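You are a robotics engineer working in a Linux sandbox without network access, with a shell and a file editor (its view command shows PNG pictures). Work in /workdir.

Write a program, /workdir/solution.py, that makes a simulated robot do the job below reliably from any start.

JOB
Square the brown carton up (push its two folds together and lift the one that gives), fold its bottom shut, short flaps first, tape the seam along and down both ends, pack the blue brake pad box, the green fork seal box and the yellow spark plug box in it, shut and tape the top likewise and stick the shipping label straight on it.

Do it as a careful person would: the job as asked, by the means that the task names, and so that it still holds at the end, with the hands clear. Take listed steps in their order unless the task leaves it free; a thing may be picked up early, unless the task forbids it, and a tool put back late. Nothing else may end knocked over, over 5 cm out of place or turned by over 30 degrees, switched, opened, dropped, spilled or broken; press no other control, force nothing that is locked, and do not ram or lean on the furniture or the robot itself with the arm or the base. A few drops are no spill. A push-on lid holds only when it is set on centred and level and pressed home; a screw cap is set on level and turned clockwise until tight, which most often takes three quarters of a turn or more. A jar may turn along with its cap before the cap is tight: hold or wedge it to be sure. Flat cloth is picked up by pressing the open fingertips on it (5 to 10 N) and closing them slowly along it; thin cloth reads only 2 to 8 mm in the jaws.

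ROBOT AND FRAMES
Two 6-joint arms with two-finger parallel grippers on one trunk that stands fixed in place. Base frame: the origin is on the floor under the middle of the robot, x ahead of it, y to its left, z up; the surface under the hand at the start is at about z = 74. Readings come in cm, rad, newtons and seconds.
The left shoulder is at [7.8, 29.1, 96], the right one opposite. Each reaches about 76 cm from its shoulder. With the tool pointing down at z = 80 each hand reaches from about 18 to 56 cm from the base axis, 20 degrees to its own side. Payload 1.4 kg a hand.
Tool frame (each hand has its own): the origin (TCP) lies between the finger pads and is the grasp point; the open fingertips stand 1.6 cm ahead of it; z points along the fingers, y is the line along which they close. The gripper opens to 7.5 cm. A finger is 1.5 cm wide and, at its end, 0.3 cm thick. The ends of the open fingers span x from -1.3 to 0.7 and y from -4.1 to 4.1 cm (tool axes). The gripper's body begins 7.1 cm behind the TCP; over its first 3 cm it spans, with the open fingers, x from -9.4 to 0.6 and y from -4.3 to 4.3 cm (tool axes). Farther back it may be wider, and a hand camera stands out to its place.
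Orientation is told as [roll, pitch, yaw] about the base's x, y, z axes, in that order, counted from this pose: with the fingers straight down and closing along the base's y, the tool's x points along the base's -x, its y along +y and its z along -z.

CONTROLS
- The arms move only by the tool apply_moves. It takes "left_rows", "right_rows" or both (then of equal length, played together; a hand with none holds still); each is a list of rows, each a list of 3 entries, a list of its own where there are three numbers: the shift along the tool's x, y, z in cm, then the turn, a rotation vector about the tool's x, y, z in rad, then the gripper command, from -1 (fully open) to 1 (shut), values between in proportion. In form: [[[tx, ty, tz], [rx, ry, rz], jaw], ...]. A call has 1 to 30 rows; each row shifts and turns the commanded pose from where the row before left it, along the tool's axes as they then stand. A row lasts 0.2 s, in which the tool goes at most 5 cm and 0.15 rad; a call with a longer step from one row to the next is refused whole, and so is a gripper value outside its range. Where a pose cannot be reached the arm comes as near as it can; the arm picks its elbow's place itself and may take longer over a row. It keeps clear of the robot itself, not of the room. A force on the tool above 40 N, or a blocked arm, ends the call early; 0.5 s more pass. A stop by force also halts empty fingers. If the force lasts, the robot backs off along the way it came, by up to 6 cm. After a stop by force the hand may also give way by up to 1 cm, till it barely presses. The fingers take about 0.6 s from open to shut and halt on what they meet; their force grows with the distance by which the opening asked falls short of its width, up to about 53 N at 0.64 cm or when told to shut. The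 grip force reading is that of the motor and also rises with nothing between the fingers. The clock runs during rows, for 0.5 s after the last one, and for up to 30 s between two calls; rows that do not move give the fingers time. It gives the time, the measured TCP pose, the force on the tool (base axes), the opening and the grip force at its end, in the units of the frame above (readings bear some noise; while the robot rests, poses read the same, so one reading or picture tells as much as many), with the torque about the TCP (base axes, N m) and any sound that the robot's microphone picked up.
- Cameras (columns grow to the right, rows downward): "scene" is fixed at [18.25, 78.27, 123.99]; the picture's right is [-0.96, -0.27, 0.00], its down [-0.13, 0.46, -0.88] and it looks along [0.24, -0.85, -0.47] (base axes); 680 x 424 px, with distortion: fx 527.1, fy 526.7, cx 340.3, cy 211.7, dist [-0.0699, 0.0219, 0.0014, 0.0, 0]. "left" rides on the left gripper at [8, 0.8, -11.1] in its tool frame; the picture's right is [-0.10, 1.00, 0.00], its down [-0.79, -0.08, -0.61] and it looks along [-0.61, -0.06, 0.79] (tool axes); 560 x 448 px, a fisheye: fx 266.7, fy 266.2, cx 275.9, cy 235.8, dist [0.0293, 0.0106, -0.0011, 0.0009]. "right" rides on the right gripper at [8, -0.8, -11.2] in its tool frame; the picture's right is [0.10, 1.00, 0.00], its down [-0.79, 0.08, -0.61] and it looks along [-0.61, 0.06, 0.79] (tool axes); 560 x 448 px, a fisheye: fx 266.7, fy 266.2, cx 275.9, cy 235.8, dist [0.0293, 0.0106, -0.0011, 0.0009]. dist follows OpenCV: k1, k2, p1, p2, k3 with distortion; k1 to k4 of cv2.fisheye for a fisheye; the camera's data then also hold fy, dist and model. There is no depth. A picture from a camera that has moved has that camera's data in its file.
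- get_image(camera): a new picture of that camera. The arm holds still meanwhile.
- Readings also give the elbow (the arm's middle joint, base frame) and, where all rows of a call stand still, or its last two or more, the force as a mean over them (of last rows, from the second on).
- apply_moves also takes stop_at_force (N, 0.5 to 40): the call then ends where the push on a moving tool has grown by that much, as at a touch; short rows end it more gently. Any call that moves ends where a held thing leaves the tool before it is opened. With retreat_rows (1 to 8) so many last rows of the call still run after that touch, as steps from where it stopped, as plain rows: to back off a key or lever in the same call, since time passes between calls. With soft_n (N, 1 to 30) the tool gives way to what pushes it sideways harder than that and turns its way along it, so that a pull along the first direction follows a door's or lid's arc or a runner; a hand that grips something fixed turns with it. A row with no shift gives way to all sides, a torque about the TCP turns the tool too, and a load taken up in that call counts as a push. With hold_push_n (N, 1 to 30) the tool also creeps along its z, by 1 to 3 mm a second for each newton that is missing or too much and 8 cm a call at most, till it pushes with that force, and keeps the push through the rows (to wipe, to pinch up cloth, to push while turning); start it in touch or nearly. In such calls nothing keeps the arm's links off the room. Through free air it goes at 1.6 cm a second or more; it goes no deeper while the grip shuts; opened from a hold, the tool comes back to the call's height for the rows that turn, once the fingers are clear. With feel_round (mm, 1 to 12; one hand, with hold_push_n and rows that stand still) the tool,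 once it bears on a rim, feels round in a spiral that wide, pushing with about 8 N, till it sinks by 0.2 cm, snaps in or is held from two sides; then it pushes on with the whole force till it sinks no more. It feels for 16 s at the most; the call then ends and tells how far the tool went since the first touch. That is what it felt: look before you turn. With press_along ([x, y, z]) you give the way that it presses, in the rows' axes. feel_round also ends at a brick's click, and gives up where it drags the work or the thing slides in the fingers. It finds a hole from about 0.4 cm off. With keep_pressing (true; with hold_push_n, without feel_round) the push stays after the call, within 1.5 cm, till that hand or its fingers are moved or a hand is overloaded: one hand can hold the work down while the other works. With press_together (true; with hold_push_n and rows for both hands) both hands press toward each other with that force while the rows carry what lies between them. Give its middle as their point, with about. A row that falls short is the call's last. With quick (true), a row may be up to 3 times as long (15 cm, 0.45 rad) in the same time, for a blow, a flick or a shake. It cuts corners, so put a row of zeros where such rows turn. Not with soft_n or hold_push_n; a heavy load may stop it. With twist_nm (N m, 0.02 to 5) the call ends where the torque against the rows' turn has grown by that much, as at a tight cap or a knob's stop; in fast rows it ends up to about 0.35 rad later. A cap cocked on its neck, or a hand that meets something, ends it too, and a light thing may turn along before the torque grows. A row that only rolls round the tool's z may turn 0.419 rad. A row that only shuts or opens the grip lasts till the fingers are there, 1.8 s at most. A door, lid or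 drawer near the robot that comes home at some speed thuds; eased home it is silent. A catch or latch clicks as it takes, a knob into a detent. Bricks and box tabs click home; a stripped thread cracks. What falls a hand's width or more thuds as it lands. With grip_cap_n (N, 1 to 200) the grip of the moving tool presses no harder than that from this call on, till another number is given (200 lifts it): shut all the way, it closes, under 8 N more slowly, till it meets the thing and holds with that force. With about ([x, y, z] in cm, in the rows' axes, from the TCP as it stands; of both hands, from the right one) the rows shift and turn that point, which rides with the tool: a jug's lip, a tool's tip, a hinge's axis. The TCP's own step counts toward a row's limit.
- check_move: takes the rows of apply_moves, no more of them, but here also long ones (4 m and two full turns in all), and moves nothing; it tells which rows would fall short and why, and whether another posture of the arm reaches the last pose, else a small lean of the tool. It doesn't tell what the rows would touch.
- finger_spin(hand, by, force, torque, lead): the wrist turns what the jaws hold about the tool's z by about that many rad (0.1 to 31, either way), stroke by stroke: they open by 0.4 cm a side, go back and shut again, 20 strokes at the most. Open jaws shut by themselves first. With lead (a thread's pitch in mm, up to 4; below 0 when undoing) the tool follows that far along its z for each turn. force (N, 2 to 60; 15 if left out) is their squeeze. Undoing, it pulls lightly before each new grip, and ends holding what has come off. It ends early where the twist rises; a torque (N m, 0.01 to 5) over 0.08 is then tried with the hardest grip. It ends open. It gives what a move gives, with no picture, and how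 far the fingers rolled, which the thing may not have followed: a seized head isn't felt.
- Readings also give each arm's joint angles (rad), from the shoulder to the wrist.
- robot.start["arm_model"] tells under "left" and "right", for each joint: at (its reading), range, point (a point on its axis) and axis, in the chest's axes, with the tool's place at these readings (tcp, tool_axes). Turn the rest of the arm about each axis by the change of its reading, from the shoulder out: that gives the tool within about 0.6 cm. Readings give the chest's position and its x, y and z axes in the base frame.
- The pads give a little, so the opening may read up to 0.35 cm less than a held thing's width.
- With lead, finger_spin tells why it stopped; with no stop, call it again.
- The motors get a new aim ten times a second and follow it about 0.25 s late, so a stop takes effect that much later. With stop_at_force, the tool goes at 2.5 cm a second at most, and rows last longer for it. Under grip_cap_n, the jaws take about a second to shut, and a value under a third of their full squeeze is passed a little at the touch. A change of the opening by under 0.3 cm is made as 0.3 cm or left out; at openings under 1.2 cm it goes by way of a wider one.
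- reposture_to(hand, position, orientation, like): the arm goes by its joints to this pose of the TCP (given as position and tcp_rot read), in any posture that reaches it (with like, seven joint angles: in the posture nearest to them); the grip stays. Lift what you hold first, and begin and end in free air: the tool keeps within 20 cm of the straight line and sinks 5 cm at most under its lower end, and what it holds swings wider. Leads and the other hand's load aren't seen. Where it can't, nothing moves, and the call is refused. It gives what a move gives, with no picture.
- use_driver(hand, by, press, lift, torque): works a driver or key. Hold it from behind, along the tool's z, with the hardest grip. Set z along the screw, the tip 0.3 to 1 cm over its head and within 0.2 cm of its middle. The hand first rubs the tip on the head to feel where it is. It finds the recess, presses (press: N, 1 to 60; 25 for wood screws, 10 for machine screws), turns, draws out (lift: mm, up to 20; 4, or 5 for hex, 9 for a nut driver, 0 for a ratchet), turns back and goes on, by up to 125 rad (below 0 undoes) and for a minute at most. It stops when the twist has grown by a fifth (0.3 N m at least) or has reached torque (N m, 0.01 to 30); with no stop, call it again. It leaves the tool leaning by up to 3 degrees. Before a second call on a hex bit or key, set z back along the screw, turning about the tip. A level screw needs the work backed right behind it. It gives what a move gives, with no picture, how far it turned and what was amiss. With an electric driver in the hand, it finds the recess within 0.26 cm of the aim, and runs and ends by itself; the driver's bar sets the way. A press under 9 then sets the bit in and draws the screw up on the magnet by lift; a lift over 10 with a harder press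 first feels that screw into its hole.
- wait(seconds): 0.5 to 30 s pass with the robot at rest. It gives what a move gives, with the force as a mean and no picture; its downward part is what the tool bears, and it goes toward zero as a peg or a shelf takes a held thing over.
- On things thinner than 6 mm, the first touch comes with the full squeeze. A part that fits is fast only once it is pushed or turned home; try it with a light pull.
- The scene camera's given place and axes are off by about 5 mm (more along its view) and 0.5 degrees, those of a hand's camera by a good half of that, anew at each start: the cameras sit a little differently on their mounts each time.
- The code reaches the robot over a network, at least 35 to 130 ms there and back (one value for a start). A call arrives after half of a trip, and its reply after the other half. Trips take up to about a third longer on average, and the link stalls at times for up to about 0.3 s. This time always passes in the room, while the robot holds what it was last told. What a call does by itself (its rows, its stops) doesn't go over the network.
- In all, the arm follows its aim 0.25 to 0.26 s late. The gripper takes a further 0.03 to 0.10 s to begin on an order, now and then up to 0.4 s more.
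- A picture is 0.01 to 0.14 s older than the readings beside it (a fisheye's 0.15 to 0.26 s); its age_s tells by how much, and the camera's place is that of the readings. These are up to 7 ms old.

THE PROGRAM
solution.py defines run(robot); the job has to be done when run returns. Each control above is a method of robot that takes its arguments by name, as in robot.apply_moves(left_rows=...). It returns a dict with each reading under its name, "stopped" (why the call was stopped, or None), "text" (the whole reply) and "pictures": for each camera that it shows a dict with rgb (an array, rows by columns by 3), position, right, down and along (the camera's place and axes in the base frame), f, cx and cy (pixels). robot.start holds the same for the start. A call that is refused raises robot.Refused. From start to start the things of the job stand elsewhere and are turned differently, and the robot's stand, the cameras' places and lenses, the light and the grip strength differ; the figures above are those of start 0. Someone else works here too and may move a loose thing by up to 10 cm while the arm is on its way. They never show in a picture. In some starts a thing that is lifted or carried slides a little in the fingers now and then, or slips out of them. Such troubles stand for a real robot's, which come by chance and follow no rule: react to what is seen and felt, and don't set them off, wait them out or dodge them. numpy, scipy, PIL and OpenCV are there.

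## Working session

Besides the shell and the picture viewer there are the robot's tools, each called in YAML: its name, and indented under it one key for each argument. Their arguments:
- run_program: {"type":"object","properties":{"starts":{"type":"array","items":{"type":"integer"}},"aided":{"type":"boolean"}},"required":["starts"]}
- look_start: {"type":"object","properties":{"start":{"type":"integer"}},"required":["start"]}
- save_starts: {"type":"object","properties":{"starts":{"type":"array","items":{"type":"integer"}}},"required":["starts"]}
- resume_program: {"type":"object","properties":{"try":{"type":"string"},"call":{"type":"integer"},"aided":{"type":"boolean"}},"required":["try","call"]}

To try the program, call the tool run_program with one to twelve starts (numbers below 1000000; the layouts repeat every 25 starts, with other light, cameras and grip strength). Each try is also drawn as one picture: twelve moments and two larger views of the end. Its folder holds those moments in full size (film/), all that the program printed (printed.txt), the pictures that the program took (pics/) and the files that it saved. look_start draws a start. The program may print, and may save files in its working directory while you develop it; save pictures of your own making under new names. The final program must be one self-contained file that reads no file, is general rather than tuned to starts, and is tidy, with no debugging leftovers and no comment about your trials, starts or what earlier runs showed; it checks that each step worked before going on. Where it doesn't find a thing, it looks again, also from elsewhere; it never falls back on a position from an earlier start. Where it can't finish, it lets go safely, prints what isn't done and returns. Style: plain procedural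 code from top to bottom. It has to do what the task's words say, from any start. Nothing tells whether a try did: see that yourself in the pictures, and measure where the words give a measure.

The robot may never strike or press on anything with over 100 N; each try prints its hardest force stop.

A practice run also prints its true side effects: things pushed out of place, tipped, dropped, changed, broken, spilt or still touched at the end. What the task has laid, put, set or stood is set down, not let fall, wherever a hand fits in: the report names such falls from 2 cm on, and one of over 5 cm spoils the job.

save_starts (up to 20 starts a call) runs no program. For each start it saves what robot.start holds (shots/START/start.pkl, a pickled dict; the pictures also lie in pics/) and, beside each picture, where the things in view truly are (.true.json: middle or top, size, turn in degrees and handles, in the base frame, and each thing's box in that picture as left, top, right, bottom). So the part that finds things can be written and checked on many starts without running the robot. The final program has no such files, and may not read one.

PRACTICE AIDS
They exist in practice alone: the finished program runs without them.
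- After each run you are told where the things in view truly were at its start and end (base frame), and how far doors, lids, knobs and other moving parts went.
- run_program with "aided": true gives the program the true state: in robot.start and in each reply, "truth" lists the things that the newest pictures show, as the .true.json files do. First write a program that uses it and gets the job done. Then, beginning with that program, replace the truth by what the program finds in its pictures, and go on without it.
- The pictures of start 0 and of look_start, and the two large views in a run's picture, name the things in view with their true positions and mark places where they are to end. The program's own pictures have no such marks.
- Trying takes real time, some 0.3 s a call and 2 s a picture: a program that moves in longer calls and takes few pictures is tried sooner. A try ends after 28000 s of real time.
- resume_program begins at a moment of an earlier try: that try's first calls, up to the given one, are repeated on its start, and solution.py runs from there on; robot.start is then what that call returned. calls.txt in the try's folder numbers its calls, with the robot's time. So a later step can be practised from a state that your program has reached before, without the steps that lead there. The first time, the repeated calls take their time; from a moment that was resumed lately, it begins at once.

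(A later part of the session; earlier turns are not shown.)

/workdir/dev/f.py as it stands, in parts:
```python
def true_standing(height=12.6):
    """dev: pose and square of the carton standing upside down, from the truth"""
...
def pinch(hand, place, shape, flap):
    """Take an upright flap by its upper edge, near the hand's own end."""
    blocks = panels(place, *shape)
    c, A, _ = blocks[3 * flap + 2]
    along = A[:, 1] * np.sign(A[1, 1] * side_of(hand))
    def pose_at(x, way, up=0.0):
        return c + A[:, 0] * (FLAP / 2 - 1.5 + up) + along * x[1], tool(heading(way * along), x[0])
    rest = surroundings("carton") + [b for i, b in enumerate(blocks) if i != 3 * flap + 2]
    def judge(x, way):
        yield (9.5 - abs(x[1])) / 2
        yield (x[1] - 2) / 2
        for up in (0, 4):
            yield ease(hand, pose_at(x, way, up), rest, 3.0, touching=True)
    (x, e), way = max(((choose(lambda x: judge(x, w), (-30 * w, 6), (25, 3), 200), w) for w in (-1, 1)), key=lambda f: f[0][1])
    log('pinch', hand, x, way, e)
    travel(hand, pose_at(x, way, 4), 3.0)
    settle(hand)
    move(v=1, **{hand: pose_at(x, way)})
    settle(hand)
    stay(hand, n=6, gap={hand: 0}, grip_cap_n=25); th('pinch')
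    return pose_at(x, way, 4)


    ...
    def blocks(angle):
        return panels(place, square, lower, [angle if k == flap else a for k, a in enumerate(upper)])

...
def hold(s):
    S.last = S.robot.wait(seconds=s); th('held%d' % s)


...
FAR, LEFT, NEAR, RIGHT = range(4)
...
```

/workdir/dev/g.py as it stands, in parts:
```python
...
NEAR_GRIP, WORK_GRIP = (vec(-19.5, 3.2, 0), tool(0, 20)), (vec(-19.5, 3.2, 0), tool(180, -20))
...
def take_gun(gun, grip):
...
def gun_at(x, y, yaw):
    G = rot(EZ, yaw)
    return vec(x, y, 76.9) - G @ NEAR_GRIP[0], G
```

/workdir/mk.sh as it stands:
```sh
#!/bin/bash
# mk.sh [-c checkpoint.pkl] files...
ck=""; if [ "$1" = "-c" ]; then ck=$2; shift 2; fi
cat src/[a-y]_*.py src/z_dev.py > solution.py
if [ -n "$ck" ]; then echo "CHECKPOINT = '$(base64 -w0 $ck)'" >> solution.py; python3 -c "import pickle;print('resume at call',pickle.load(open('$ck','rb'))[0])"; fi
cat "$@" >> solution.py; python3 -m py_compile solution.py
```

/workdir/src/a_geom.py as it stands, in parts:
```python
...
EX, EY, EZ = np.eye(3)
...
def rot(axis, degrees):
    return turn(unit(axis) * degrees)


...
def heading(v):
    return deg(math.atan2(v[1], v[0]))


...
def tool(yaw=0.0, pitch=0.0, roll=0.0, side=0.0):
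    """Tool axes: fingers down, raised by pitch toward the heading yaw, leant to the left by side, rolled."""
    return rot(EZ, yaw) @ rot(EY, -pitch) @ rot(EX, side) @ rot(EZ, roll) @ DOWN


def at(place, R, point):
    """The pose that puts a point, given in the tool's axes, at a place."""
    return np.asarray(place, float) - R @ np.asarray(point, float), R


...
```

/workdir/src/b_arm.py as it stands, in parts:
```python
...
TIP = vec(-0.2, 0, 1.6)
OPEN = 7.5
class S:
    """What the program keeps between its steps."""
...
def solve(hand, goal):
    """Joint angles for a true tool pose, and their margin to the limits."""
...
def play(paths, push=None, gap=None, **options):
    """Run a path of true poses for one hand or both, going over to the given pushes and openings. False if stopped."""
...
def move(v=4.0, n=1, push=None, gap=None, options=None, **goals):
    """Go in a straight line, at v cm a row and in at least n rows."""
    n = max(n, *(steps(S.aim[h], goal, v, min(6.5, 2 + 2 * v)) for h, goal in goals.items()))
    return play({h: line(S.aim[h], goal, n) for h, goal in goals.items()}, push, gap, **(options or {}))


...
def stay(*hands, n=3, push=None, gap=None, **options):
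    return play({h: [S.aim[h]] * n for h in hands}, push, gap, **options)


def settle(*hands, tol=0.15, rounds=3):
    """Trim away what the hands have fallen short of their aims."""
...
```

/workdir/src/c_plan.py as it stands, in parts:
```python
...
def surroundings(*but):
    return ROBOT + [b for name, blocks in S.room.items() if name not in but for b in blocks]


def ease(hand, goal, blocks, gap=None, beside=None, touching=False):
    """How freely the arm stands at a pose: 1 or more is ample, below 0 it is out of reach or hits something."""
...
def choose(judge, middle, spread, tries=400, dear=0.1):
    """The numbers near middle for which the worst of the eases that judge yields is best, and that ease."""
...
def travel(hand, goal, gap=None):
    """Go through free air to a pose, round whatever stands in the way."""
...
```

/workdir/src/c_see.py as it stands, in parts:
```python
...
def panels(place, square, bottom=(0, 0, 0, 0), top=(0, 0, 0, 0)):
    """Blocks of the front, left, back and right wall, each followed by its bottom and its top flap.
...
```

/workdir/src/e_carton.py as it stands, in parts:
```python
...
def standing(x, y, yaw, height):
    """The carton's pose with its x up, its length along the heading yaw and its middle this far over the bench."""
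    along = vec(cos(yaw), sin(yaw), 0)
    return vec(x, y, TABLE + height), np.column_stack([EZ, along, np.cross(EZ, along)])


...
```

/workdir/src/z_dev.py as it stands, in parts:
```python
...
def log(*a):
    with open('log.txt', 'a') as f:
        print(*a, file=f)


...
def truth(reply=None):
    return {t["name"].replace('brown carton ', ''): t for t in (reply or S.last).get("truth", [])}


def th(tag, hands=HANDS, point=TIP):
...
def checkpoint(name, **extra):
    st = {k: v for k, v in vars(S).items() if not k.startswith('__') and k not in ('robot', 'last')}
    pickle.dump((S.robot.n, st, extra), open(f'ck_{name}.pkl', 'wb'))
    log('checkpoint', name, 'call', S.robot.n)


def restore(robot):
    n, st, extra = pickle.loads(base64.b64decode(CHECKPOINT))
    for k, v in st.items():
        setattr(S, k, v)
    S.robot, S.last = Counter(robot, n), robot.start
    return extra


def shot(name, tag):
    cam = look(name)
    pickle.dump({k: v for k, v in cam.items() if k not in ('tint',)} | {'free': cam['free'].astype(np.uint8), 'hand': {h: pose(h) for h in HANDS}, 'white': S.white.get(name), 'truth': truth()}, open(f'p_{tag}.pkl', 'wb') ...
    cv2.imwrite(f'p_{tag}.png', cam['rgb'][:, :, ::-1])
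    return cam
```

```bash
cd /workdir; cut -c1-230 runs/054_start1/log.txt | head -60; ls runs/054_start1 runs/054_start1/film
```

```text
[ 42.07 -14.54  86.6 ] 92.6
left [51.66  4.84] 1.0
pinch  #209 [34.8, -15.2, 86.6] -78.0 90 lb=94 rb=95 bt=1 lt=1 lw=87 L[49.1 -9.9 96.5] e[0.1 0.  0.3] F[ 0 -1  0] g0.3 R[ 27.1 -43.6  98.3] e[-0.4  0.6 -0.2] F[2 0 1] g7.2
plan fold the near flap 1.0 -25:[[14, -32, 23]] 0:[[14, -32, 23]] 45:[[14, -32, 23]] 90:[[14, -32, 23]]
      angle -8 r 5.6 aimed 0 force 6.0 [0. 0. 0.]
a13    #215 [34.8, -15.3, 87.0] -77.0 91 bb=2 fb=11 lb=94 rb=95 bt=1 lt=1 lw=87 L[49.  -9.9 96.6] e[ 0.1 -0.   0.4] F[7 1 2] g0.3 R[ 35.4 -16.8  96.8] e[ 0.3 -0.  -0.1] F[-7 -1 -1] g0.0
      angle 12 r 5.2 aimed 13 force 6.0 [-0.2 -0.2 -0. ]
a25    #216 [35.3, -15.3, 87.2] -76.0 92 bb=3 fb=12 lb=94 rb=95 bt=1 lt=1 lw=87 L[49.4 -9.8 96.6] e[0.5 0.1 0.4] F[5 1 0] g0.3 R[ 35.9 -16.7  95.8] e[-0.3 -0.1 -0.8] F[-10  -1   0] g0.0
      angle 15 r 4.2 aimed 25 force 6.1 [ 0.3 -0.2 -0. ]
a28    #217 [35.8, -15.4, 87.0] -76.0 91 bb=3 fb=12 lb=94 rb=95 bt=1 lt=1 lw=87 L[49.7 -9.7 96.6] e[0.8 0.2 0.5] F[7 2 1] g0.3 R[ 36.3 -16.9  95.4] e[-0.6 -0.3 -1.1] F[-9 -2  0] g0.0
      angle 17 r 3.8 aimed 28 force 6.9 [ 0.6 -0.2 -0. ]
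a29    #218 [36.2, -15.3, 86.7] -75.0 90 bb=3 fb=13 lb=94 rb=95 bt=1 lt=1 lw=87 L[49.9 -9.6 96.6] e[1.  0.3 0.4] F[7 3 0] g0.3 R[ 36.5 -17.   95. ] e[-0.9 -0.4 -1.4] F[-11  -3   0] g0.0
      angle 19 r 3.4 aimed 30 force 7.7 [ 0.8 -0.2 -0. ]
a31    #219 [36.3, -15.3, 86.7] -75.0 90 bb=3 fb=13 lb=94 rb=95 bt=1 lt=1 lw=87 L[50.  -9.6 96.6] e[1.  0.3 0.5] F[9 1 1] g0.3 R[ 36.5 -17.1  94.6] e[-1.2 -0.5 -1.6] F[-11  -3   0] g0.0
      angle 19 r 3.1 aimed 32 force 8.5 [ 0.9 -0.2 -0. ]
a32    #220 [36.4, -15.4, 86.7] -75.0 90 bb=3 fb=13 lb=94 rb=95 bt=1 lt=1 lw=87 L[50.1 -9.6 96.6] e[1.1 0.3 0.4] F[9 2 0] g0.3 R[ 36.7 -17.2  94.5] e[-1.3 -0.7 -1.7] F[-11  -3   0] g0.0
      angle 20 r 3.0 aimed 32 force 9.3 [ 1.1 -0.2 -0. ]
a32    #221 [36.5, -15.4, 86.7] -74.0 90 bb=3 fb=13 lb=94 rb=95 bt=1 lt=1 lw=87 L[50.1 -9.5 96.6] e[1.2 0.4 0.5] F[10  1 -1] g0.3 R[ 36.7 -17.2  94.3] e[-1.3 -0.7 -1.9] F[-12  -3   1] g0.0
      angle 21 r 2.8 aimed 33 force 10.1 [ 1.1 -0.2 -0. ]
a33    #222 [36.6, -15.4, 86.7] -74.0 90 bb=3 fb=13 lb=94 rb=95 bt=1 lw=87 L[50.2 -9.5 96.6] e[1.2 0.4 0.4] F[10  2  0] g0.3 R[ 36.8 -17.4  94.1] e[-1.5 -0.8 -2.1] F[-13  -2   1] g0.0
      angle 22 r 2.5 aimed 34 force 10.9 [ 1.2 -0.2 -0. ]
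a35    #223 [36.6, -15.4, 86.7] -74.0 90 bb=3 fb=13 lb=94 rb=95 bt=1 lw=87 L[50.1 -9.5 96.5] e[1.2 0.4 0.4] F[8 4 1] g0.3 R[ 36.8 -17.5  93.8] e[-1.6 -1.  -2.3] F[-13  -3   0] g0.0
      angle 24 r 2.3 aimed 35 force 11.7 [ 1.1 -0.1 -0. ]
a37    #224 [36.7, -15.5, 86.7] -74.0 90 bb=3 fb=13 lb=94 rb=95 bt=1 lw=87 L[50.2 -9.4 96.5] e[1.2 0.4 0.4] F[11  2 -1] g0.3 R[ 36.8 -17.5  93.6] e[-1.8 -1.1 -2.4] F[-13  -3   2] g0.0
      angle 26 r 2.1 aimed 37 force 12.5 [ 1.2 -0.2 -0. ]
a38    #225 [36.7, -15.5, 86.7] -74.0 90 bb=3 fb=14 lb=94 rb=95 bt=1 lw=87 L[50.2 -9.4 96.6] e[1.3 0.4 0.4] F[13  2  0] g0.3 R[ 36.8 -17.5  93.4] e[-2.  -1.2 -2.5] F[-15  -4   3] g0.0
      angle 28 r 1.8 aimed 39 force 13.3 [ 1.2 -0.2 -0. ]
a40    #226 [36.8, -15.5, 86.7] -74.0 90 bb=3 fb=14 lb=94 rb=95 bt=2 lw=87 L[50.2 -9.4 96.5] e[1.3 0.5 0.4] F[12  4  0] g0.3 R[ 36.8 -17.5  93.1] e[-2.2 -1.2 -2.7] F[-15  -4   3] g0.0
      angle 32 r 1.6 aimed 41 force 14.1 [ 1.2 -0.1 -0. ]
a44    #227 [36.8, -15.4, 86.7] -74.0 90 bb=4 fb=15 lb=94 rb=95 bt=2 ft=-1 lw=87 L[50.2 -9.4 96.5] e[1.3 0.5 0.4] F[12  3  1] g0.3 R[ 36.8 -17.5  92.8] e[-2.5 -1.3 -2.8] F[-16  -4   5] g0.0
      angle 37 r 1.3 aimed 45 force 14.9 [ 1.3 -0.1 -0. ]
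a49    #228 [37.2, -15.4, 86.6] -73.0 90 bb=4 fb=15 lb=94 rb=95 bt=2 ft=-4 lw=87 L[50.5 -9.3 96.5] e[1.6 0.6 0.4] F[10  4  0] g0.3 R[ 37.2 -17.5  92.8] e[-2.8 -1.  -2.6] F[-18  -3   8] g0.0
      angle 40 r 1.4 aimed 50 force 15.6 [ 1.6 -0.1 -0. ]
   !! 229 stopped in row 3 (left hand): the arm was blocked; the commanded pose is now the measured one stopped in row 3 (left hand): the arm was blocked; the commanded pose is now the measured one
a52    #229 [37.5, -15.3, 86.7] -74.0 90 bb=4 fb=18 lb=91 rb=95 bt=1 ft=-4 lw=88 L[50.8 -9.1 96.5] e[ 0.  0. -0.] F[2 0 0] g0.3 R[ 37.4 -18.   91.9] e[-0. -0.  0.] F[-2 -1  3] g0.0
      angle 73 r 0.5 aimed 53 force 16.4 [ 2.  0. -0.]
a86    #230 [39.6, -15.5, 86.5] -72.0 89 bb=5 fb=21 lb=91 rb=95 bt=2 ft=-16 lw=92 L[52.1 -8.2 96.6] e[1.3 0.9 0.1] F[4 3 0] g0.3 R[ 39.8 -18.5  91.3] e[-3.8 -0.  -1.4] F[-10   0  19] g0.0
runs/054_start1:
calls.txt
film
film.png
log.txt
printed.txt
solution.py

runs/054_start1/film:
00_476s.png
01_476s.png
02_476s.png
03_502s.png
04_502s.png
05_502s.png
06_502s.png
07_502s.png
08_502s.png
09_524s.png
10_524s.png
11_524s.png
```

View /workdir/runs/054_start1/film.png

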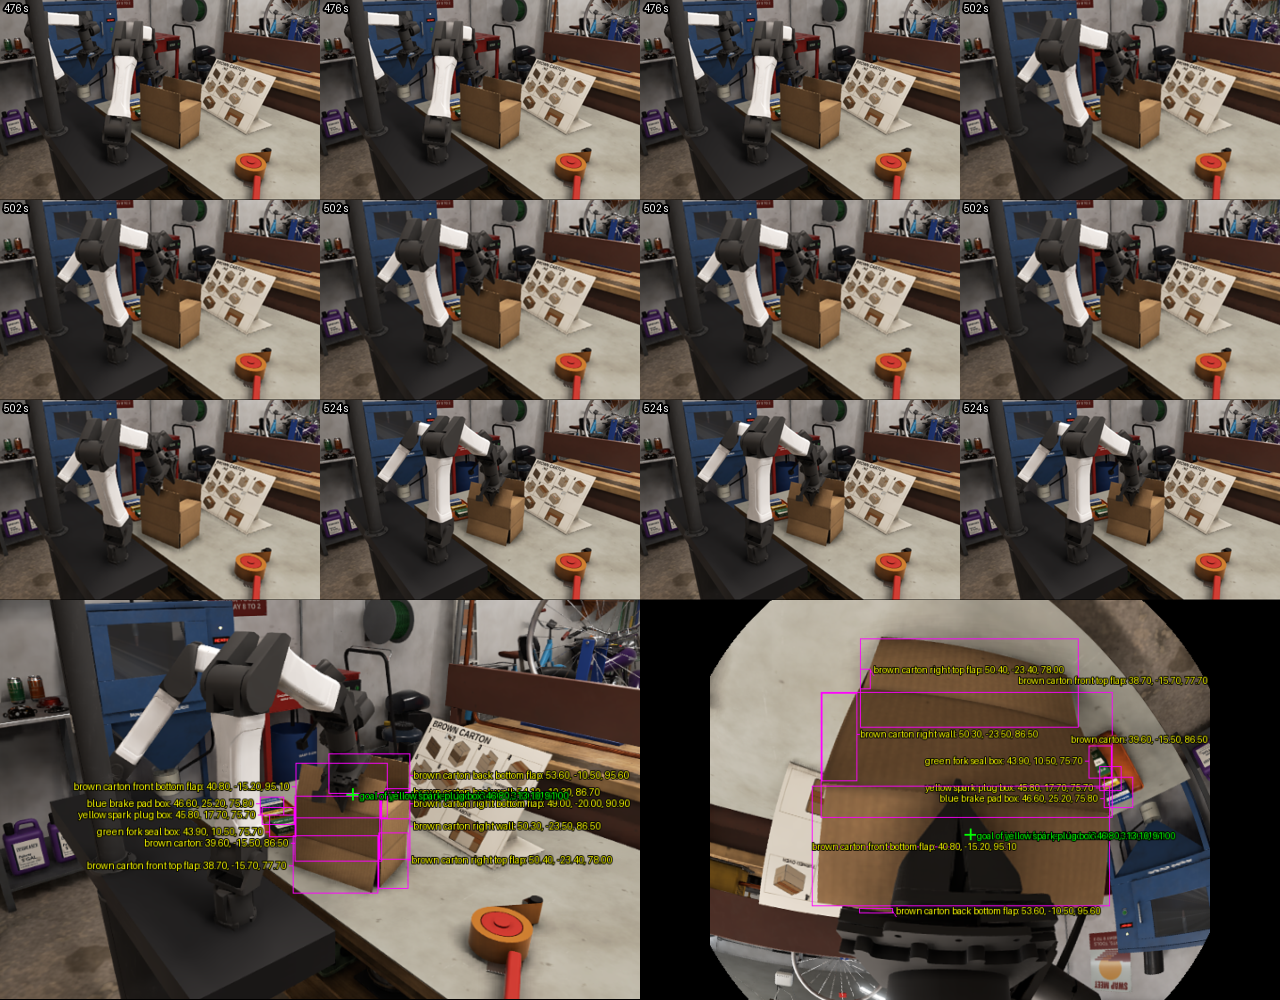

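```bash
cd /workdir; cat > dev/h.py <<'E'

def swung(goal, hinge, axis, angle):
    Q = rot(axis, angle)
    return hinge + Q @ (goal[0] - hinge), Q @ goal[1]


def crease(place, shape, flap, limit=84, seconds=6):
    """Pinch a long flap's left end and turn it about its hinge, bearing down on the carton meanwhile."""
    square, lower, upper = shape
    along = place[1][:, 1] * np.sign(place[1][1, 1])
    c, A, s = panels(place, *shape)[3 * flap]
    hinge, axis = c + s[0] * EZ, np.cross(EZ, A[:, 2])
    def pose_at(x, angle, back=0.0):
        R = tool(heading(-along), x[0])
        return swung(at(hinge + x[1] * along + x[2] * EZ, R, back * EZ), hinge, axis, angle)
    fixed = surroundings("carton")
    rest = [b for i, b in enumerate(panels(place, *shape)) if i not in (3 * flap + 2, 5, 11)]
    def judge(x):
        yield (9.5 - x[1]) * 2
        yield (6.2 - x[2]) * 2
        for angle, back in ((limit, 0), (0, 4.5), (0, 0), (50, 4.5)):
            yield ease('left', pose_at(x, angle, back), fixed + (rest if angle < limit else []), 3.0 if back else 0.3, touching=True)
    x, e = choose(judge, (70, 8.8, 5.5), (12, 0.7, 0.5)); log('crease', flap, x, e)
    travel('left', pose_at(x, upper[flap], 4.5), 3.5); settle('left')
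    move(v=1, left=pose_at(x, upper[flap])); settle('left')
    stay('left', n=6, gap=dict(left=0), grip_cap_n=200); th('pinch', ['left'])
    p, R = S.aim['left']
    S.push['left'] = (np.zeros(3), R.T @ (hinge + x[1] * along - p))
    stay('left', push=dict(left=-6 * EZ))
    for a, b in ((0, 28), (28, 56), (56, limit)):
        play(dict(left=[pose_at(x, t) for t in np.linspace(a, b, 8)[1:]])); th('a%d' % b, ['left'])
    hold(seconds)
    play(dict(left=[pose_at(x, t) for t in np.linspace(limit, 52, 8)[1:]]), dict(left=0 * EZ)); th('back', ['left'])
    stay('left', gap=dict(left=2.5))
    move(v=1, left=pose_at(x, 52, 4.5)); th('free', ['left'])
    shape = square, lower, tuple(50 if k == flap else a for k, a in enumerate(upper))
    S.room['carton'] = panels(place, *shape)
    return shape


def press_shut(place, shape, aside=5.0, force=18):
    along = place[1][:, 1] * np.sign(place[1][1, 1])
    top = place[0] + 5.3 * EZ
    def pose_at(x, high):
        return at(top + aside * along + high * EZ, tool(heading(-along), x[0]), TIP)
    fixed = surroundings("carton")
    def judge(x):
        for high in (0, 7):
            yield ease('left', pose_at(x, high), fixed + panels(place, shape[0], shape[1], (90,) * 4), OPEN, touching=True)
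    x, e = choose(judge, (30,), (10,)); log('press', x, e)
    travel('left', pose_at(x, 7), OPEN); settle('left')
    S.push['left'] = (np.zeros(3), TIP)
    move(v=1, left=pose_at(x, 3.8)); th('p1', ['left'])
    move(v=0.4, left=pose_at(x, 1.5), gap=dict(left=6), push=dict(left=-0.7 * force * EZ)); th('p2', ['left'])
    move(v=0.4, left=pose_at(x, 0), gap=dict(left=4.5), push=dict(left=-force * EZ)); th('p3', ['left'])
    S.room['carton'] = panels(place, shape[0], shape[1], (90,) * 4)
E
cat > dev/e22.py <<'E'

def run(robot):
    restore(robot)
    pl = standing(42.07, -14.54, 102.5, 12.6); shape = (92.5, (0,) * 4, (0, 92, 0, 95))
    S.room['carton'] = panels(pl, *shape)
    shape = crease(pl, shape, NEAR)
    if S.robot.start['time'] > 1 and 'brown carton' in truth():
        pl, sq = true_standing(); log(pl[0], sq)
    shape = crease(pl, shape, FAR)
    if S.robot.start['time'] > 1 and 'brown carton' in truth():
        pl, sq = true_standing(); log(pl[0], sq)
    checkpoint('creased', pl=pl)
    press_shut(pl, shape)
    gun = gun_at(40, -62, 30)
    take_gun(gun, WORK_GRIP)
    checkpoint('shut', pl=pl)
    shot('scene', 'a')
E
./mk.sh -c ck_short4.pkl dev/f.py dev/g.py dev/h.py dev/e22.py; python3 dry.py 1; grep -v '#' /tmp/dry/log.txt | cut -c1-200
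```

```text
resume at call 200
1 dry ok 30 calls 63 s
crease 2 [70.   8.8  5.5] 1.0
crease 0 [49.56  8.35  5.5 ] 0.999467024224109
checkpoint creased call 223
press [34.69] 1.0
checkpoint shut call 232
```

resume_program:
  try: "049_start1"
  call: 200
  aided: true

```text
start 1: the program ran to its end; ended at 584 s after 53 calls; force stops 0; side effects: pc carton back bottom is still touched; pc carton front bottom is still touched; pc gun is still touched; picture: runs/055_start1/film.png
truly, at the start (base frame, cm): brown carton middle [48.0, -12.0, 74.2], turned -90.0 degrees; blue brake pad box middle [46.6, 25.2, 75.8], turned -9.0 degrees; brown carton inside top [43.5, -12.0, 81.8], turned -90.0 degrees; green fork seal box middle [43.9, 10.5, 75.7], turned -10.0 degrees; yellow spark plug box middle [45.8, 17.7, 75.7], turned -8.0 degrees; shipping label middle [59.9, 13.0, 81.5], turned -90.0 degrees; brown carton left bottom flap middle [39.5, -8.5, 74.8], turned to 0.0 degrees (shut 90.0, open 0.0); brown carton front bottom flap middle [39.1, -12.0, 74.2], turned to 0.0 degrees (shut 90.0, open 0.0); brown carton left wall middle [48.0, -8.5, 74.8], turned to 2.0 degrees (shut 90.0, open 0.0); brown carton back bottom flap middle [39.1, -27.0, 75.1], turned to 0.0 degrees (shut 90.0, open 0.0); brown carton right bottom flap middle [39.5, -30.5, 74.4], turned to -0.0 degrees (shut 90.0, open 0.0); brown carton back wall middle [48.0, -27.0, 75.1], turned to 178.0 degrees (shut 90.0, open 0.0); brown carton left top flap middle [56.5, -8.5, 74.8], turned to 0.0 degrees (shut 90.0, open 0.0); brown carton front top flap middle [56.9, -12.0, 74.2], turned to 0.0 degrees (shut 90.0, open 0.0); brown carton right wall middle [48.0, -30.5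, 74.4], turned to 2.0 degrees (shut 90.0, open 0.0); brown carton back top flap middle [56.9, -27.0, 75.1], turned to 0.0 degrees (shut 90.0, open 0.0)
truly, at the end (base frame, cm): brown carton middle [35.2, -17.6, 85.9], turned -59.0 degrees; blue brake pad box middle [46.6, 25.2, 75.8], turned -9.0 degrees; green fork seal box middle [43.9, 10.5, 75.7], turned -10.0 degrees; yellow spark plug box middle [45.8, 17.7, 75.7], turned -8.0 degrees; shipping label middle [59.9, 13.0, 81.5], turned -90.0 degrees; brown carton left bottom flap middle [37.7, -7.7, 90.8], turned to 91.0 degrees (shut 90.0, open 0.0); brown carton back bottom flap middle [45.0, -12.3, 91.7], turned to 90.4 degrees (shut 90.0, open 0.0); red tape gun middle [44.1, -57.5, 80.8], turned 31.0 degrees; brown carton front bottom flap middle [38.1, -15.7, 91.2], turned to 89.8 degrees (shut 90.0, open 0.0); brown carton left wall middle [36.2, -4.3, 86.1], turned to 87.5 degrees (shut 90.0, open 0.0); brown carton back wall middle [48.6, -10.3, 86.9], turned to 92.5 degrees (shut 90.0, open 0.0); brown carton right bottom flap middle [45.5, -20.3, 91.0], turned to 94.8 degrees (shut 90.0, open 0.0); brown carton left top flap middle [36.0, -2.7, 78.0], turned to -26.6 degrees (shut 90.0, open 0.0); brown carton back top flap middle [49.4, -10.2, 78.1], turned to -1.5 degrees (shut 90.0, open 0.0); brown carton right wall middle [47.6, -23.6, 86.7], turned to 87.5 degrees (shut 90.0, open 0.0); brown carton front top flap middle [33.6, -18.8, 77.8], turned to -40.6 degrees (shut 90.0, open 0.0)
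truly, parts that move: brown carton left bottom flap turns from 90 (shut) to 0 (open) degrees: 0 at the start, 0 to 95 on the way, 91 at the end; brown carton front bottom flap turns from 90 (shut) to 0 (open) degrees: 0 at the start, -0.3 to 89.8 on the way, 89.8 at the end; brown carton left wall turns from 90 (shut) to 0 (open) degrees: 2 at the start, 2 to 92.4 on the way, 87.5 at the end; brown carton back bottom flap turns from 90 (shut) to 0 (open) degrees: 0 at the start, -1.2 to 90.4 on the way, 90.4 at the end; brown carton right bottom flap turns from 90 (shut) to 0 (open) degrees: -0 at the start, -0 to 95.3 on the way, 94.8 at the end; brown carton back wall turns from 90 (shut) to 0 (open) degrees: 178 at the start, 87.6 to 178 on the way, 92.5 at the end; brown carton left top flap turns from 90 (shut) to 0 (open) degrees: 0 at the start, -43.1 to 1.1 on the way, -26.6 at the end; brown carton front top flap turns from 90 (shut) to 0 (open) degrees: 0 at the start, -73.5 to 4.1 on the way, -40.6 at the end
```

```bash
cd /workdir; cut -c1-200 runs/055_start1/log.txt | head -60
```

```text
crease 2 [70.   8.8  5.5] 1.0
pinch  #209 [34.7, -15.3, 86.6] -78.0 90 bb=-1 lb=95 rb=95 bt=1 lt=1 lw=87 L[33.  -8.9 97.1] e[ 0.1 -0.1  0.3] F[-2  0  0] g0.3
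a28    #211 [34.7, -15.2, 86.8] -77.0 90 bb=-1 fb=26 lb=95 rb=95 bt=1 lt=1 lw=87 L[35.5 -8.2 96.7] e[0.2 0.1 0.5] F[-2  2  8] g0.3
a56    #212 [34.7, -15.2, 86.7] -77.0 90 bb=-1 fb=54 lb=95 rb=95 bt=1 lt=1 lw=87 L[37.5 -7.8 94.9] e[0.4 0.1 0.3] F[-2  2  6] g0.3
a84    #213 [34.7, -15.0, 86.9] -77.0 90 bb=-1 fb=80 lb=95 rb=95 bt=1 lt=1 lw=87 L[38.4 -7.5 92.5] e[0.5 0.2 0.3] F[-2  3  8] g0.3
held6  #214 [34.7, -14.9, 86.9] -77.0 90 bb=-1 fb=80 lb=95 rb=95 bt=1 lt=1 lw=87 L[38.4 -7.4 92.6] e[0.4 0.3 0.3] F[-3  4  8] g0.3 R[ 27.1 -43.6  98.3] e[-0.5  0.7 -0.2] F[2 0 1] g7.2
back   #215 [34.2, -15.3, 86.8] -77.0 91 bb=-1 fb=52 lb=91 rb=95 ft=1 lt=1 lw=87 L[36.9 -7.9 95.1] e[-0.   0.   0.3] F[ 2 -1  0] g0.3
free   #217 [34.0, -15.2, 86.6] -77.0 90 bb=-1 fb=46 lb=91 rb=95 ft=1 lt=1 lw=87 L[37.2 -3.4 95.8] e[ 0.   0.1 -0. ] F[ 3 -1 -2] g2.5
[ 41.35 -14.31  86.6 ] 92.6
crease 0 [47.95  8.36  5.46] 0.9993463378479033
pinch  #227 [33.8, -15.3, 86.7] -77.0 90 fb=46 lb=91 rb=95 ft=1 lt=1 lw=87 L[47.1 -5.9 95.7] e[-0.2  0.2 -0.5] F[-1  1  1] g0.3
a28    #229 [33.5, -15.3, 86.7] -76.0 90 bb=26 fb=46 lb=91 rb=95 bt=-1 ft=4 lt=1 lw=87 L[45.  -6.2 95.5] e[-0.3  0.4 -0.2] F[ 3 -1  7] g0.3
a56    #230 [33.1, -15.5, 86.6] -77.0 86 bb=47 fb=47 lb=91 rb=95 bt=-1 lt=1 lw=87 L[43.  -7.2 95.4] e[-0.6 -0.3  1.1] F[-1  5 21] g0.3
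a84    #231 [36.4, -18.8, 85.8] -78.0 64 bb=54 fb=54 lb=91 rb=95 ft=-71 lt=-42 lw=89 L[41.8 -9.  96.1] e[-1.1 -1.9  3.9] F[-2  0 15] g0.3
held6  #232 [36.4, -18.8, 85.7] -79.0 63 bb=54 fb=54 lb=91 rb=95 ft=-74 lt=-43 lw=89 L[41.7 -9.  96. ] e[-1.2 -1.9  3.9] F[-1 -1 14] g0.3 R[ 26.9 -43.5  98.2] e[-0.6  0.7 -0.3] F[1 0 0] g7.2
back   #233 [36.3, -17.1, 85.7] -74.0 78 bb=41 fb=46 lb=91 rb=95 ft=-44 lt=-25 lw=92 L[44.2 -6.8 95.8] e[0.4 0.1 1.3] F[ 0  0 -1] g0.3
free   #235 [35.5, -17.4, 86.0] -60.0 87 bb=30 fb=46 lb=91 rb=95 ft=-41 lt=-23 lw=88 L[40.7 -4.  96.5] e[-0.1  0.2  0.1] F[ 2 -2  0] g2.4
[ 42.07 -14.28  86.6 ] 91.9
checkpoint creased call 235
press [30.45] 0.9999913443657688
p1     #239 [35.5, -17.3, 86.0] -60.0 87 bb=36 fb=47 lb=91 rb=95 ft=-41 lt=-22 lw=88 L[39.9 -9.8 96.2] e[0.3 0.1 0.5] F[ 3 -3  4] g7.4
p2     #240 [35.3, -17.5, 86.0] -60.0 87 bb=65 fb=75 lb=91 rb=95 ft=-41 lt=-23 lw=87 L[40.2 -9.8 93.5] e[0.7 0.1 0.1] F[ 1 -2 14] g6.0
p3     #241 [35.2, -17.6, 85.9] -59.0 86 bb=90 fb=90 lb=91 rb=95 bt=-2 ft=-41 lt=-26 rt=1 lw=88 L[40.2 -9.8 92. ] e[0.6 0.1 0.1] F[ 0  0 18] g4.5
gun    #252 [35.2, -17.6, 85.9] -59.0 86 bb=90 fb=90 lb=91 rb=95 bt=-2 ft=-41 lt=-27 lw=88 R[ 40.5 -61.9  79.2] e[ 0.1 -0.1 -0.2] F[ 0 -1 -6] g2.2
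checkpoint shut call 252
```

View /workdir/runs/055_start1/film.png

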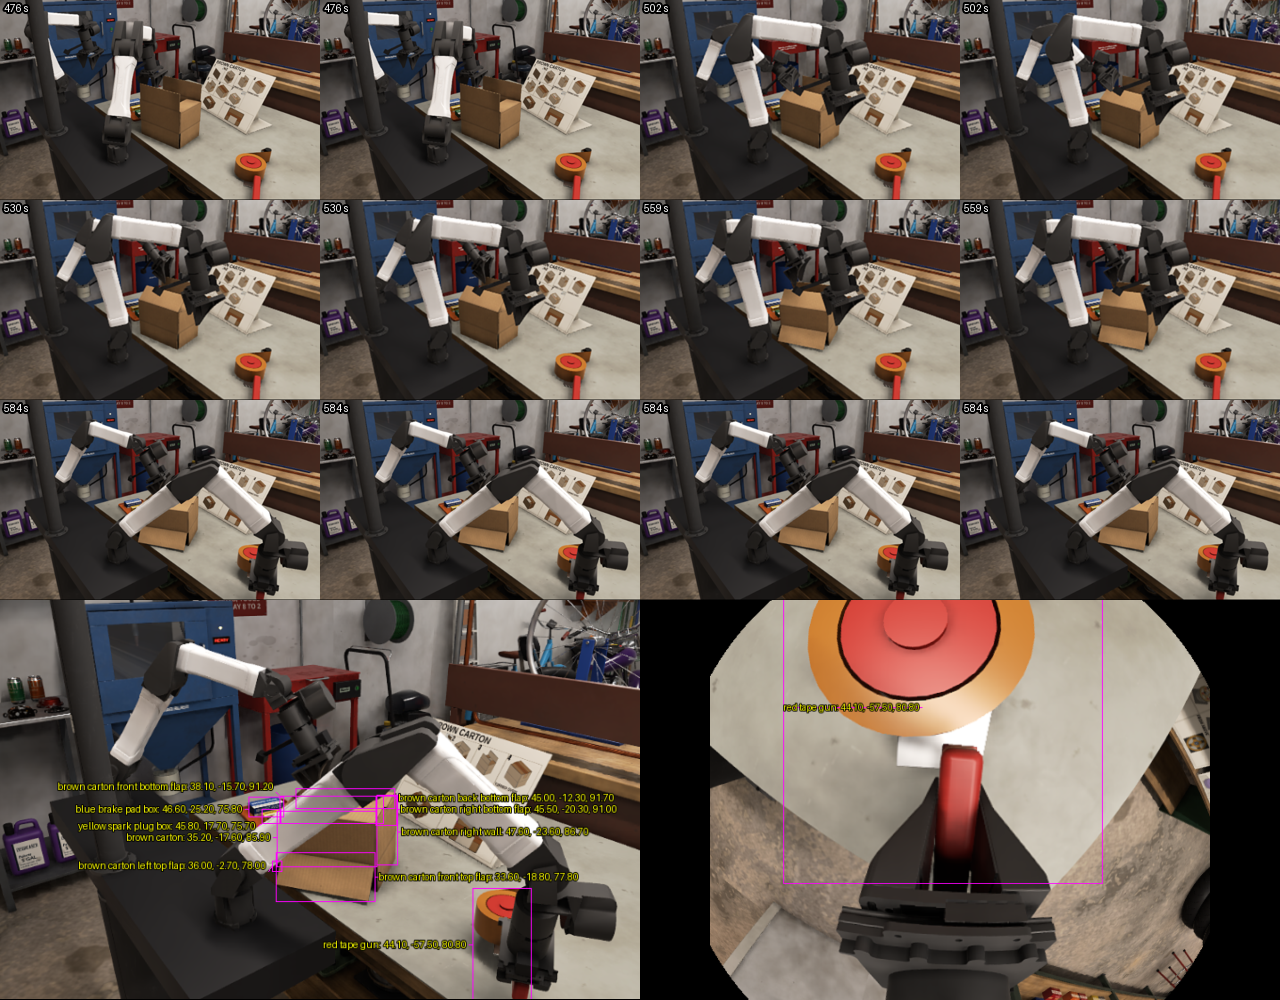

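```bash
cd /workdir; python3 - <<'E'
s=open('dev/h.py').read()
old=s[s.index("    rest = [b for"):s.index("    travel('left', pose_at(x, upper[flap], 4.5), 3.5)")]
new='''    blocks = panels(place, *shape)
    def judge(x):
        yield (10.3 - x[1]) * 2
        yield (6.2 - x[2]) * 2
        yield (x[2] - 4) * 2
        for angle, back in ((limit, 0), (60, 0), (0, 4.5), (0, 0), (40, 0), (50, 4.5)):
            yield 2 * ease('left', pose_at(x, angle, back), fixed + [blocks[3 * (2 - flap) + 2]] + (blocks[::3] if angle < 70 else []), 3.0 if back else 0.3, touching=True)
    x, e = choose(judge, (75, 9.3, 5.5), (12, 0.7, 0.5)); log('crease', flap, x, e, [solve('left', pose_at(x, a)) for a in (0, limit)])
'''
s=s.replace(old,new)
open('dev/h.py','w').write(s)
E
./mk.sh -c ck_short4.pkl dev/f.py dev/g.py dev/h.py dev/e22.py; python3 dry.py 1; grep -v '#' /tmp/dry/log.txt | cut -c1-250
```

```text
resume at call 200
1 dry ok 30 calls 61 s
crease 2 [75.   9.3  5.5] 1.0 [(array([ 0.75,  0.09,  2.32, -0.51,  1.  , -0.2 ]), np.float64(0.7281574585496857)), (array([ 0.47,  0.78,  2.03, -1.17,  0.44,  1.4 ]), np.float64(0.3515065710151988))]
crease 0 [74.63  9.26  5.05] 0.6294373937527371 [(array([ 0.47,  0.47,  1.81, -0.28,  0.74, -0.34]), np.float64(0.6831770404863436)), (array([ 0.73,  0.64,  2.4 , -1.43,  1.22, -1.5 ]), np.float64(0.09923811331280108))]
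checkpoint creased call 222
press [34.69] 1.0
checkpoint shut call 232
```

resume_program:
  try: "049_start1"
  call: 200
  aided: true

```text
start 1: the program ran to its end; ended at 578 s after 48 calls; force stops 0; side effects: pc carton back bottom is still touched; pc carton front bottom is still touched; pc gun is still touched; picture: runs/056_start1/film.png
truly, at the start (base frame, cm): brown carton middle [48.0, -12.0, 74.2], turned -90.0 degrees; blue brake pad box middle [46.6, 25.2, 75.8], turned -9.0 degrees; brown carton inside top [43.5, -12.0, 81.8], turned -90.0 degrees; green fork seal box middle [43.9, 10.5, 75.7], turned -10.0 degrees; yellow spark plug box middle [45.8, 17.7, 75.7], turned -8.0 degrees; shipping label middle [59.9, 13.0, 81.5], turned -90.0 degrees; brown carton left bottom flap middle [39.5, -8.5, 74.8], turned to 0.0 degrees (shut 90.0, open 0.0); brown carton front bottom flap middle [39.1, -12.0, 74.2], turned to 0.0 degrees (shut 90.0, open 0.0); brown carton left wall middle [48.0, -8.5, 74.8], turned to 2.0 degrees (shut 90.0, open 0.0); brown carton back bottom flap middle [39.1, -27.0, 75.1], turned to 0.0 degrees (shut 90.0, open 0.0); brown carton right bottom flap middle [39.5, -30.5, 74.4], turned to -0.0 degrees (shut 90.0, open 0.0); brown carton back wall middle [48.0, -27.0, 75.1], turned to 178.0 degrees (shut 90.0, open 0.0); brown carton left top flap middle [56.5, -8.5, 74.8], turned to 0.0 degrees (shut 90.0, open 0.0); brown carton front top flap middle [56.9, -12.0, 74.2], turned to 0.0 degrees (shut 90.0, open 0.0); brown carton right wall middle [48.0, -30.5, 74.4], turned to 2.0 degrees (shut 90.0, open 0.0); brown carton back top flap middle [56.9, -27.0, 75.1], turned to 0.0 degrees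 (shut 90.0, open 0.0)
truly, at the end (base frame, cm): brown carton middle [35.0, -16.7, 86.6], turned -71.0 degrees; blue brake pad box middle [46.6, 25.2, 75.8], turned -9.0 degrees; green fork seal box middle [43.9, 10.5, 75.7], turned -10.0 degrees; yellow spark plug box middle [45.8, 17.7, 75.7], turned -8.0 degrees; shipping label middle [59.9, 13.0, 81.5], turned -90.0 degrees; brown carton left bottom flap middle [40.0, -7.0, 91.2], turned to 92.4 degrees (shut 90.0, open 0.0); brown carton front bottom flap middle [38.6, -15.4, 91.7], turned to 90.5 degrees (shut 90.0, open 0.0); brown carton back bottom flap middle [45.8, -12.7, 91.7], turned to 90.4 degrees (shut 90.0, open 0.0); red tape gun middle [44.2, -57.6, 81.3], turned 30.0 degrees; brown carton left wall middle [38.7, -3.5, 86.6], turned to 91.2 degrees (shut 90.0, open 0.0); brown carton back wall middle [49.5, -11.5, 86.6], turned to 88.8 degrees (shut 90.0, open 0.0); brown carton right bottom flap middle [44.5, -21.1, 91.0], turned to 94.8 degrees (shut 90.0, open 0.0); brown carton left top flap middle [38.7, -3.5, 78.1], turned to 1.1 degrees (shut 90.0, open 0.0); brown carton front top flap middle [35.1, -16.6, 77.8], turned to 0.9 degrees (shut 90.0, open 0.0); brown carton back top flap middle [49.4, -11.5, 77.8], turned to 1.3 degrees (shut 90.0, open 0.0); brown carton right wall middle [45.8, -24.7, 86.6], turned to 91.2 degrees (shut 90.0, open 0.0)
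truly, parts that move: brown carton left bottom flap turns from 90 (shut) to 0 (open) degrees: 0 at the start, 0 to 95 on the way, 92.4 at the end; brown carton front bottom flap turns from 90 (shut) to 0 (open) degrees: 0 at the start, 0 to 90.5 on the way, 90.5 at the end; brown carton left wall turns from 90 (shut) to 0 (open) degrees: 2 at the start, 2 to 92.4 on the way, 91.2 at the end; brown carton back bottom flap turns from 90 (shut) to 0 (open) degrees: 0 at the start, -1.2 to 90.4 on the way, 90.4 at the end; brown carton right bottom flap turns from 90 (shut) to 0 (open) degrees: -0 at the start, -0 to 95.3 on the way, 94.8 at the end; brown carton back wall turns from 90 (shut) to 0 (open) degrees: 178 at the start, 87.6 to 178 on the way, 88.8 at the end; brown carton left top flap turns from 90 (shut) to 0 (open) degrees: 0 at the start, 0 to 1.1 on the way, 1.1 at the end; brown carton front top flap turns from 90 (shut) to 0 (open) degrees: 0 at the start, -0.3 to 2.7 on the way, 0.9 at the end
```

```bash
cd /workdir; cut -c1-200 runs/056_start1/log.txt | head -60; cp runs/056_start1/ck_*.pkl .; cat dev/e19.py dev/e21.py; ls v pics | head -50
```

```text
crease 2 [75.   9.3  5.5] 1.0 [(array([ 0.75,  0.09,  2.32, -0.51,  1.  , -0.2 ]), np.float64(0.7281574585496857)), (array([ 0.47,  0.78,  2.03, -1.17,  0.44,  1.4 ]), np.float64(0.3515065710151988))]
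pinch  #209 [34.6, -15.3, 86.6] -77.0 90 bb=-1 lb=91 rb=95 bt=1 lt=1 lw=88 L[32.9 -8.3 97. ] e[0.  0.1 0. ] F[-3  1  0] g0.3
a28    #211 [34.7, -15.3, 86.7] -77.0 90 bb=-1 fb=27 lb=91 rb=95 bt=1 lt=1 lw=87 L[35.3 -7.7 96.5] e[0.1 0.1 0.2] F[-2  2  7] g0.3
a56    #212 [34.7, -15.2, 86.7] -77.0 90 bb=-1 fb=54 lb=91 rb=95 bt=1 lt=1 lw=87 L[37.3 -7.2 94.8] e[0.2 0.2 0.1] F[-1  2  7] g0.3
a84    #213 [34.7, -15.2, 86.8] -76.0 90 bb=-1 fb=82 lb=91 rb=95 lt=1 lw=87 L[38.2 -7.  92.3] e[0.2 0.2 0.1] F[-1  2  7] g0.3
held6  #214 [34.7, -15.2, 86.8] -76.0 90 bb=-1 fb=82 lb=91 rb=95 lt=1 lw=87 L[38.2 -7.  92.3] e[0.2 0.3 0.1] F[-1  1  7] g0.3 R[ 27.1 -43.6  98.2] e[-0.5  0.7 -0.3] F[ 2 -1  1] g7.2
back   #215 [34.3, -15.4, 86.8] -76.0 91 bb=-1 fb=52 lb=91 rb=95 ft=1 lt=1 lw=88 L[36.8 -7.4 95. ] e[-0.1  0.1  0.1] F[ 2 -1  0] g0.3
free   #217 [34.3, -15.4, 86.6] -76.0 90 bb=-1 fb=47 lb=91 rb=95 ft=1 lt=1 lw=88 L[36.8 -2.9 95.6] e[-0.1  0.2 -0. ] F[ 2 -2 -2] g2.5
[ 41.62 -14.36  86.6 ] 92.5
crease 0 [67.22  9.81  5.73] 0.5325007487835383 [(array([ 0.48,  0.42,  1.74,  0.  ,  0.82, -0.44]), np.float64(0.7680509211946391)), (array([ 0.83,  0.6 ,  2.46, -1.44,  1.48, -1.5 ]), np.float64(0.0
pinch  #225 [34.1, -15.5, 86.7] -76.0 90 fb=47 lb=91 rb=95 ft=1 lt=1 lw=87 L[47.  -4.8 96.8] e[-0.1  0.  -0.2] F[-2  1  0] g0.3
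a28    #227 [33.9, -15.4, 86.7] -75.0 90 bb=25 fb=47 lb=91 rb=95 bt=-1 ft=3 lt=1 lw=87 L[44.5 -5.2 96.4] e[-0.2  0.2  0.1] F[ 4 -1  8] g0.3
a56    #228 [34.0, -15.3, 86.8] -75.0 90 bb=52 fb=47 lb=91 rb=95 ft=2 lt=1 lw=87 L[42.7 -5.7 95. ] e[-0.1  0.2  0.3] F[ 0  3 12] g0.3
a84    #229 [34.2, -17.9, 87.4] -72.0 90 bb=79 fb=47 lb=91 rb=95 ft=2 lt=1 lw=92 L[41.2 -6.5 92.7] e[-0.8 -0.5  0.4] F[1 1 6] g0.3
held6  #230 [34.2, -17.7, 87.2] -73.0 90 bb=81 fb=47 lb=91 rb=95 ft=1 lt=1 lw=92 L[41.2 -6.5 92.5] e[-0.8 -0.4  0.3] F[ 1 -2  6] g0.3 R[ 26.9 -43.5  98.2] e[-0.6  0.7 -0.3] F[1 0 0] g7.2
back   #231 [35.1, -16.9, 86.8] -72.0 90 bb=51 fb=47 lb=91 rb=95 bt=1 ft=1 lt=1 lw=92 L[43.  -5.7 95.1] e[-0.1  0.2  0.1] F[-1 -1  0] g0.3
free   #233 [35.0, -16.7, 86.6] -72.0 90 bb=46 fb=47 lb=90 rb=95 bt=1 ft=1 lt=1 lw=92 L[40.5 -2.  96. ] e[-0.2  0.2 -0. ] F[ 1 -2 -1] g2.5
[ 42.04 -14.64  86.6 ] 88.5
checkpoint creased call 233
press [33.08] 1.0
p1     #238 [35.0, -16.7, 86.6] -71.0 90 bb=48 fb=48 lb=90 rb=95 bt=1 ft=1 lt=1 lw=91 L[40.4 -9.7 95.7] e[-0.1  0.2  0. ] F[ 3 -3  3] g7.5
p2     #239 [35.0, -16.7, 86.6] -71.0 90 bb=83 fb=82 lb=90 rb=95 bt=1 ft=1 lt=1 lw=91 L[40.3 -9.8 92.9] e[-0.2  0.1 -0.5] F[ 2 -2 10] g5.9
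p3     #240 [35.0, -16.6, 86.6] -71.0 90 bb=90 fb=90 lb=92 rb=95 bt=1 ft=1 lt=1 lw=91 L[40.1 -9.7 92.1] e[-0.4  0.2  0.2] F[ 1  0 20] g4.5
gun    #247 [35.0, -16.7, 86.6] -71.0 90 bb=90 fb=90 lb=92 rb=95 bt=1 ft=1 lt=1 lw=91 R[ 40.4 -62.   79.5] e[ 0.1 -0.2  0.2] F[ 0  0 -6] g2.2
checkpoint shut call 247

def fold_long(place, shape, flaps, seconds=6, force=4.0):
    square, lower, upper = shape

    def blocks(angle):
        return panels(place, square, lower, [angle if k in flaps.values() else a for k, a in enumerate(upper)])

    def face(hand, angle, aside=0.0):
        c, A, _ = blocks(max(angle, 0))[3 * flaps[hand] + 2]
        return c + A @ vec(np.interp(angle, (20, 70), (6, 4.5)) - FLAP / 2, aside, -BOARD / 2 + min(angle, 0) / 10), -A[:, 2]

    def pose_at(hand, x, angle):
        return fingertips(*face(hand, angle, np.clip(x[3], -2, 2) * np.clip(angle / 30, 0.3, 3)), leaning(x))

    fixed = surroundings("carton")
    route = plan("fold the flaps", pose_at, (0, 30, 60, 90, -15), lambda a: fixed + blocks(max(a, 0)),
                 {h: outward(h, place[0], 35, 0) for h in HANDS}, (20, 20, 35, 2), 0)
    for hand in HANDS:
        travel(hand, route(hand, -15), 0)
        S.push[hand] = (np.zeros(3), TIP)
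    settle(*HANDS); th('ready')
    stops = (-15, 15, 40, 65, 90)
    for a, b in zip(stops, stops[1:]):
        play({h: [route(h, t) for t in np.linspace(a, b, 8)[1:]] for h in HANDS},
             {h: -force * min(1, b / 30) * face(h, b)[1] for h in HANDS}); th('a%d' % b)
    hold(seconds)
    play({h: [route(h, t) for t in np.linspace(90, 30, 12)[1:]] for h in HANDS}, {h: np.zeros(3) for h in HANDS}); th('free')


def run(robot):
    restore(robot)
    G = rot(EZ, -22); gun = (vec(53.3, -53.6, 76.9) - G @ vec(-14.07, 5.03, 0), G)
    pl = standing(42.5, -15.1, 106, 12.6); shape = (92.5, (0,) * 4, (0, 79, 0, 99))
    S.room['carton'] = panels(pl, *shape)
    take_gun(gun, NEAR_GRIP)
    put_gun(gun_at(40, -62, 30), NEAR_GRIP)
    crimp('right', pl, shape, 1)
    shape = (92, (0,) * 4, (0, 92, 0, 99)); S.room['carton'] = panels(pl, *shape)
    travel('right', PARK['right'], OPEN); checkpoint('short4')
    if S.robot.start['time'] > 1:
        pl, sq = true_standing(); S.room['carton'] = panels(pl, sq, *shape[1:])
    fold_long(pl, shape, dict(left=0, right=2))
    shape = (90, (0,) * 4, (55, 92, 55, 92)); S.room['carton'] = panels(pl, *shape)
    for h in HANDS: travel(h, PARK[h], OPEN)
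    th('end')
    checkpoint('long')

def run(robot):
    restore(robot)
    place = standing(42.07, -14.54, 102.5, 12.6); shape = (92.5, (0,) * 4, (0, 92, 0, 95))
    S.room['carton'] = panels(place, *shape)
    out = pinch('left', place, shape, FAR)
    grip = S.aim['left']
    S.push['left'] = (np.zeros(3), np.zeros(3)); S.lag['left'] *= 0
    fixed = surroundings("carton")
    def state(far, near):
        return panels(place, shape[0], shape[1], (max(far, 0), 92, max(near, 0), 92))
    def face(angle):
        return on_flap(place, shape, NEAR, angle, np.interp(angle, (0, 45, 90), (5.8, 6.2, 5.6)), 0)
    route = plan('fold', lambda h, x, a: fingertips(*face(a), leaning(x)), (90, 45, 0, -25), lambda a: fixed + state(0, a), {'right': outward('right', place[0], 45, spins=(0,))}, (10, 10, 25), 0)
    travel('right', route('right', -25), 0); S.push['right'] = (np.zeros(3), TIP)
    move(v=1, right=route('right', -3)); settle('right')
    for a in [0, 4, 8, 12, 16, 20, 24, 28, 32, 36, 42, 48, 54, 60, 70, 80, 88, 88, 80, 70, 60, 50]:
        play(dict(right=[route('right', a)], left=[grip]), dict(right=corrected('right', 12), left=corrected('left', 10)))
        th('a%d' % a); log('      push', S.push['right'][0].round(1), S.push['left'][0].round(1), 'normal', round(-S.push['right'][0] @ face(a)[1], 1))
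    checkpoint('near')
pics:

v:
a.png
b.png
c.png
mask.png
```

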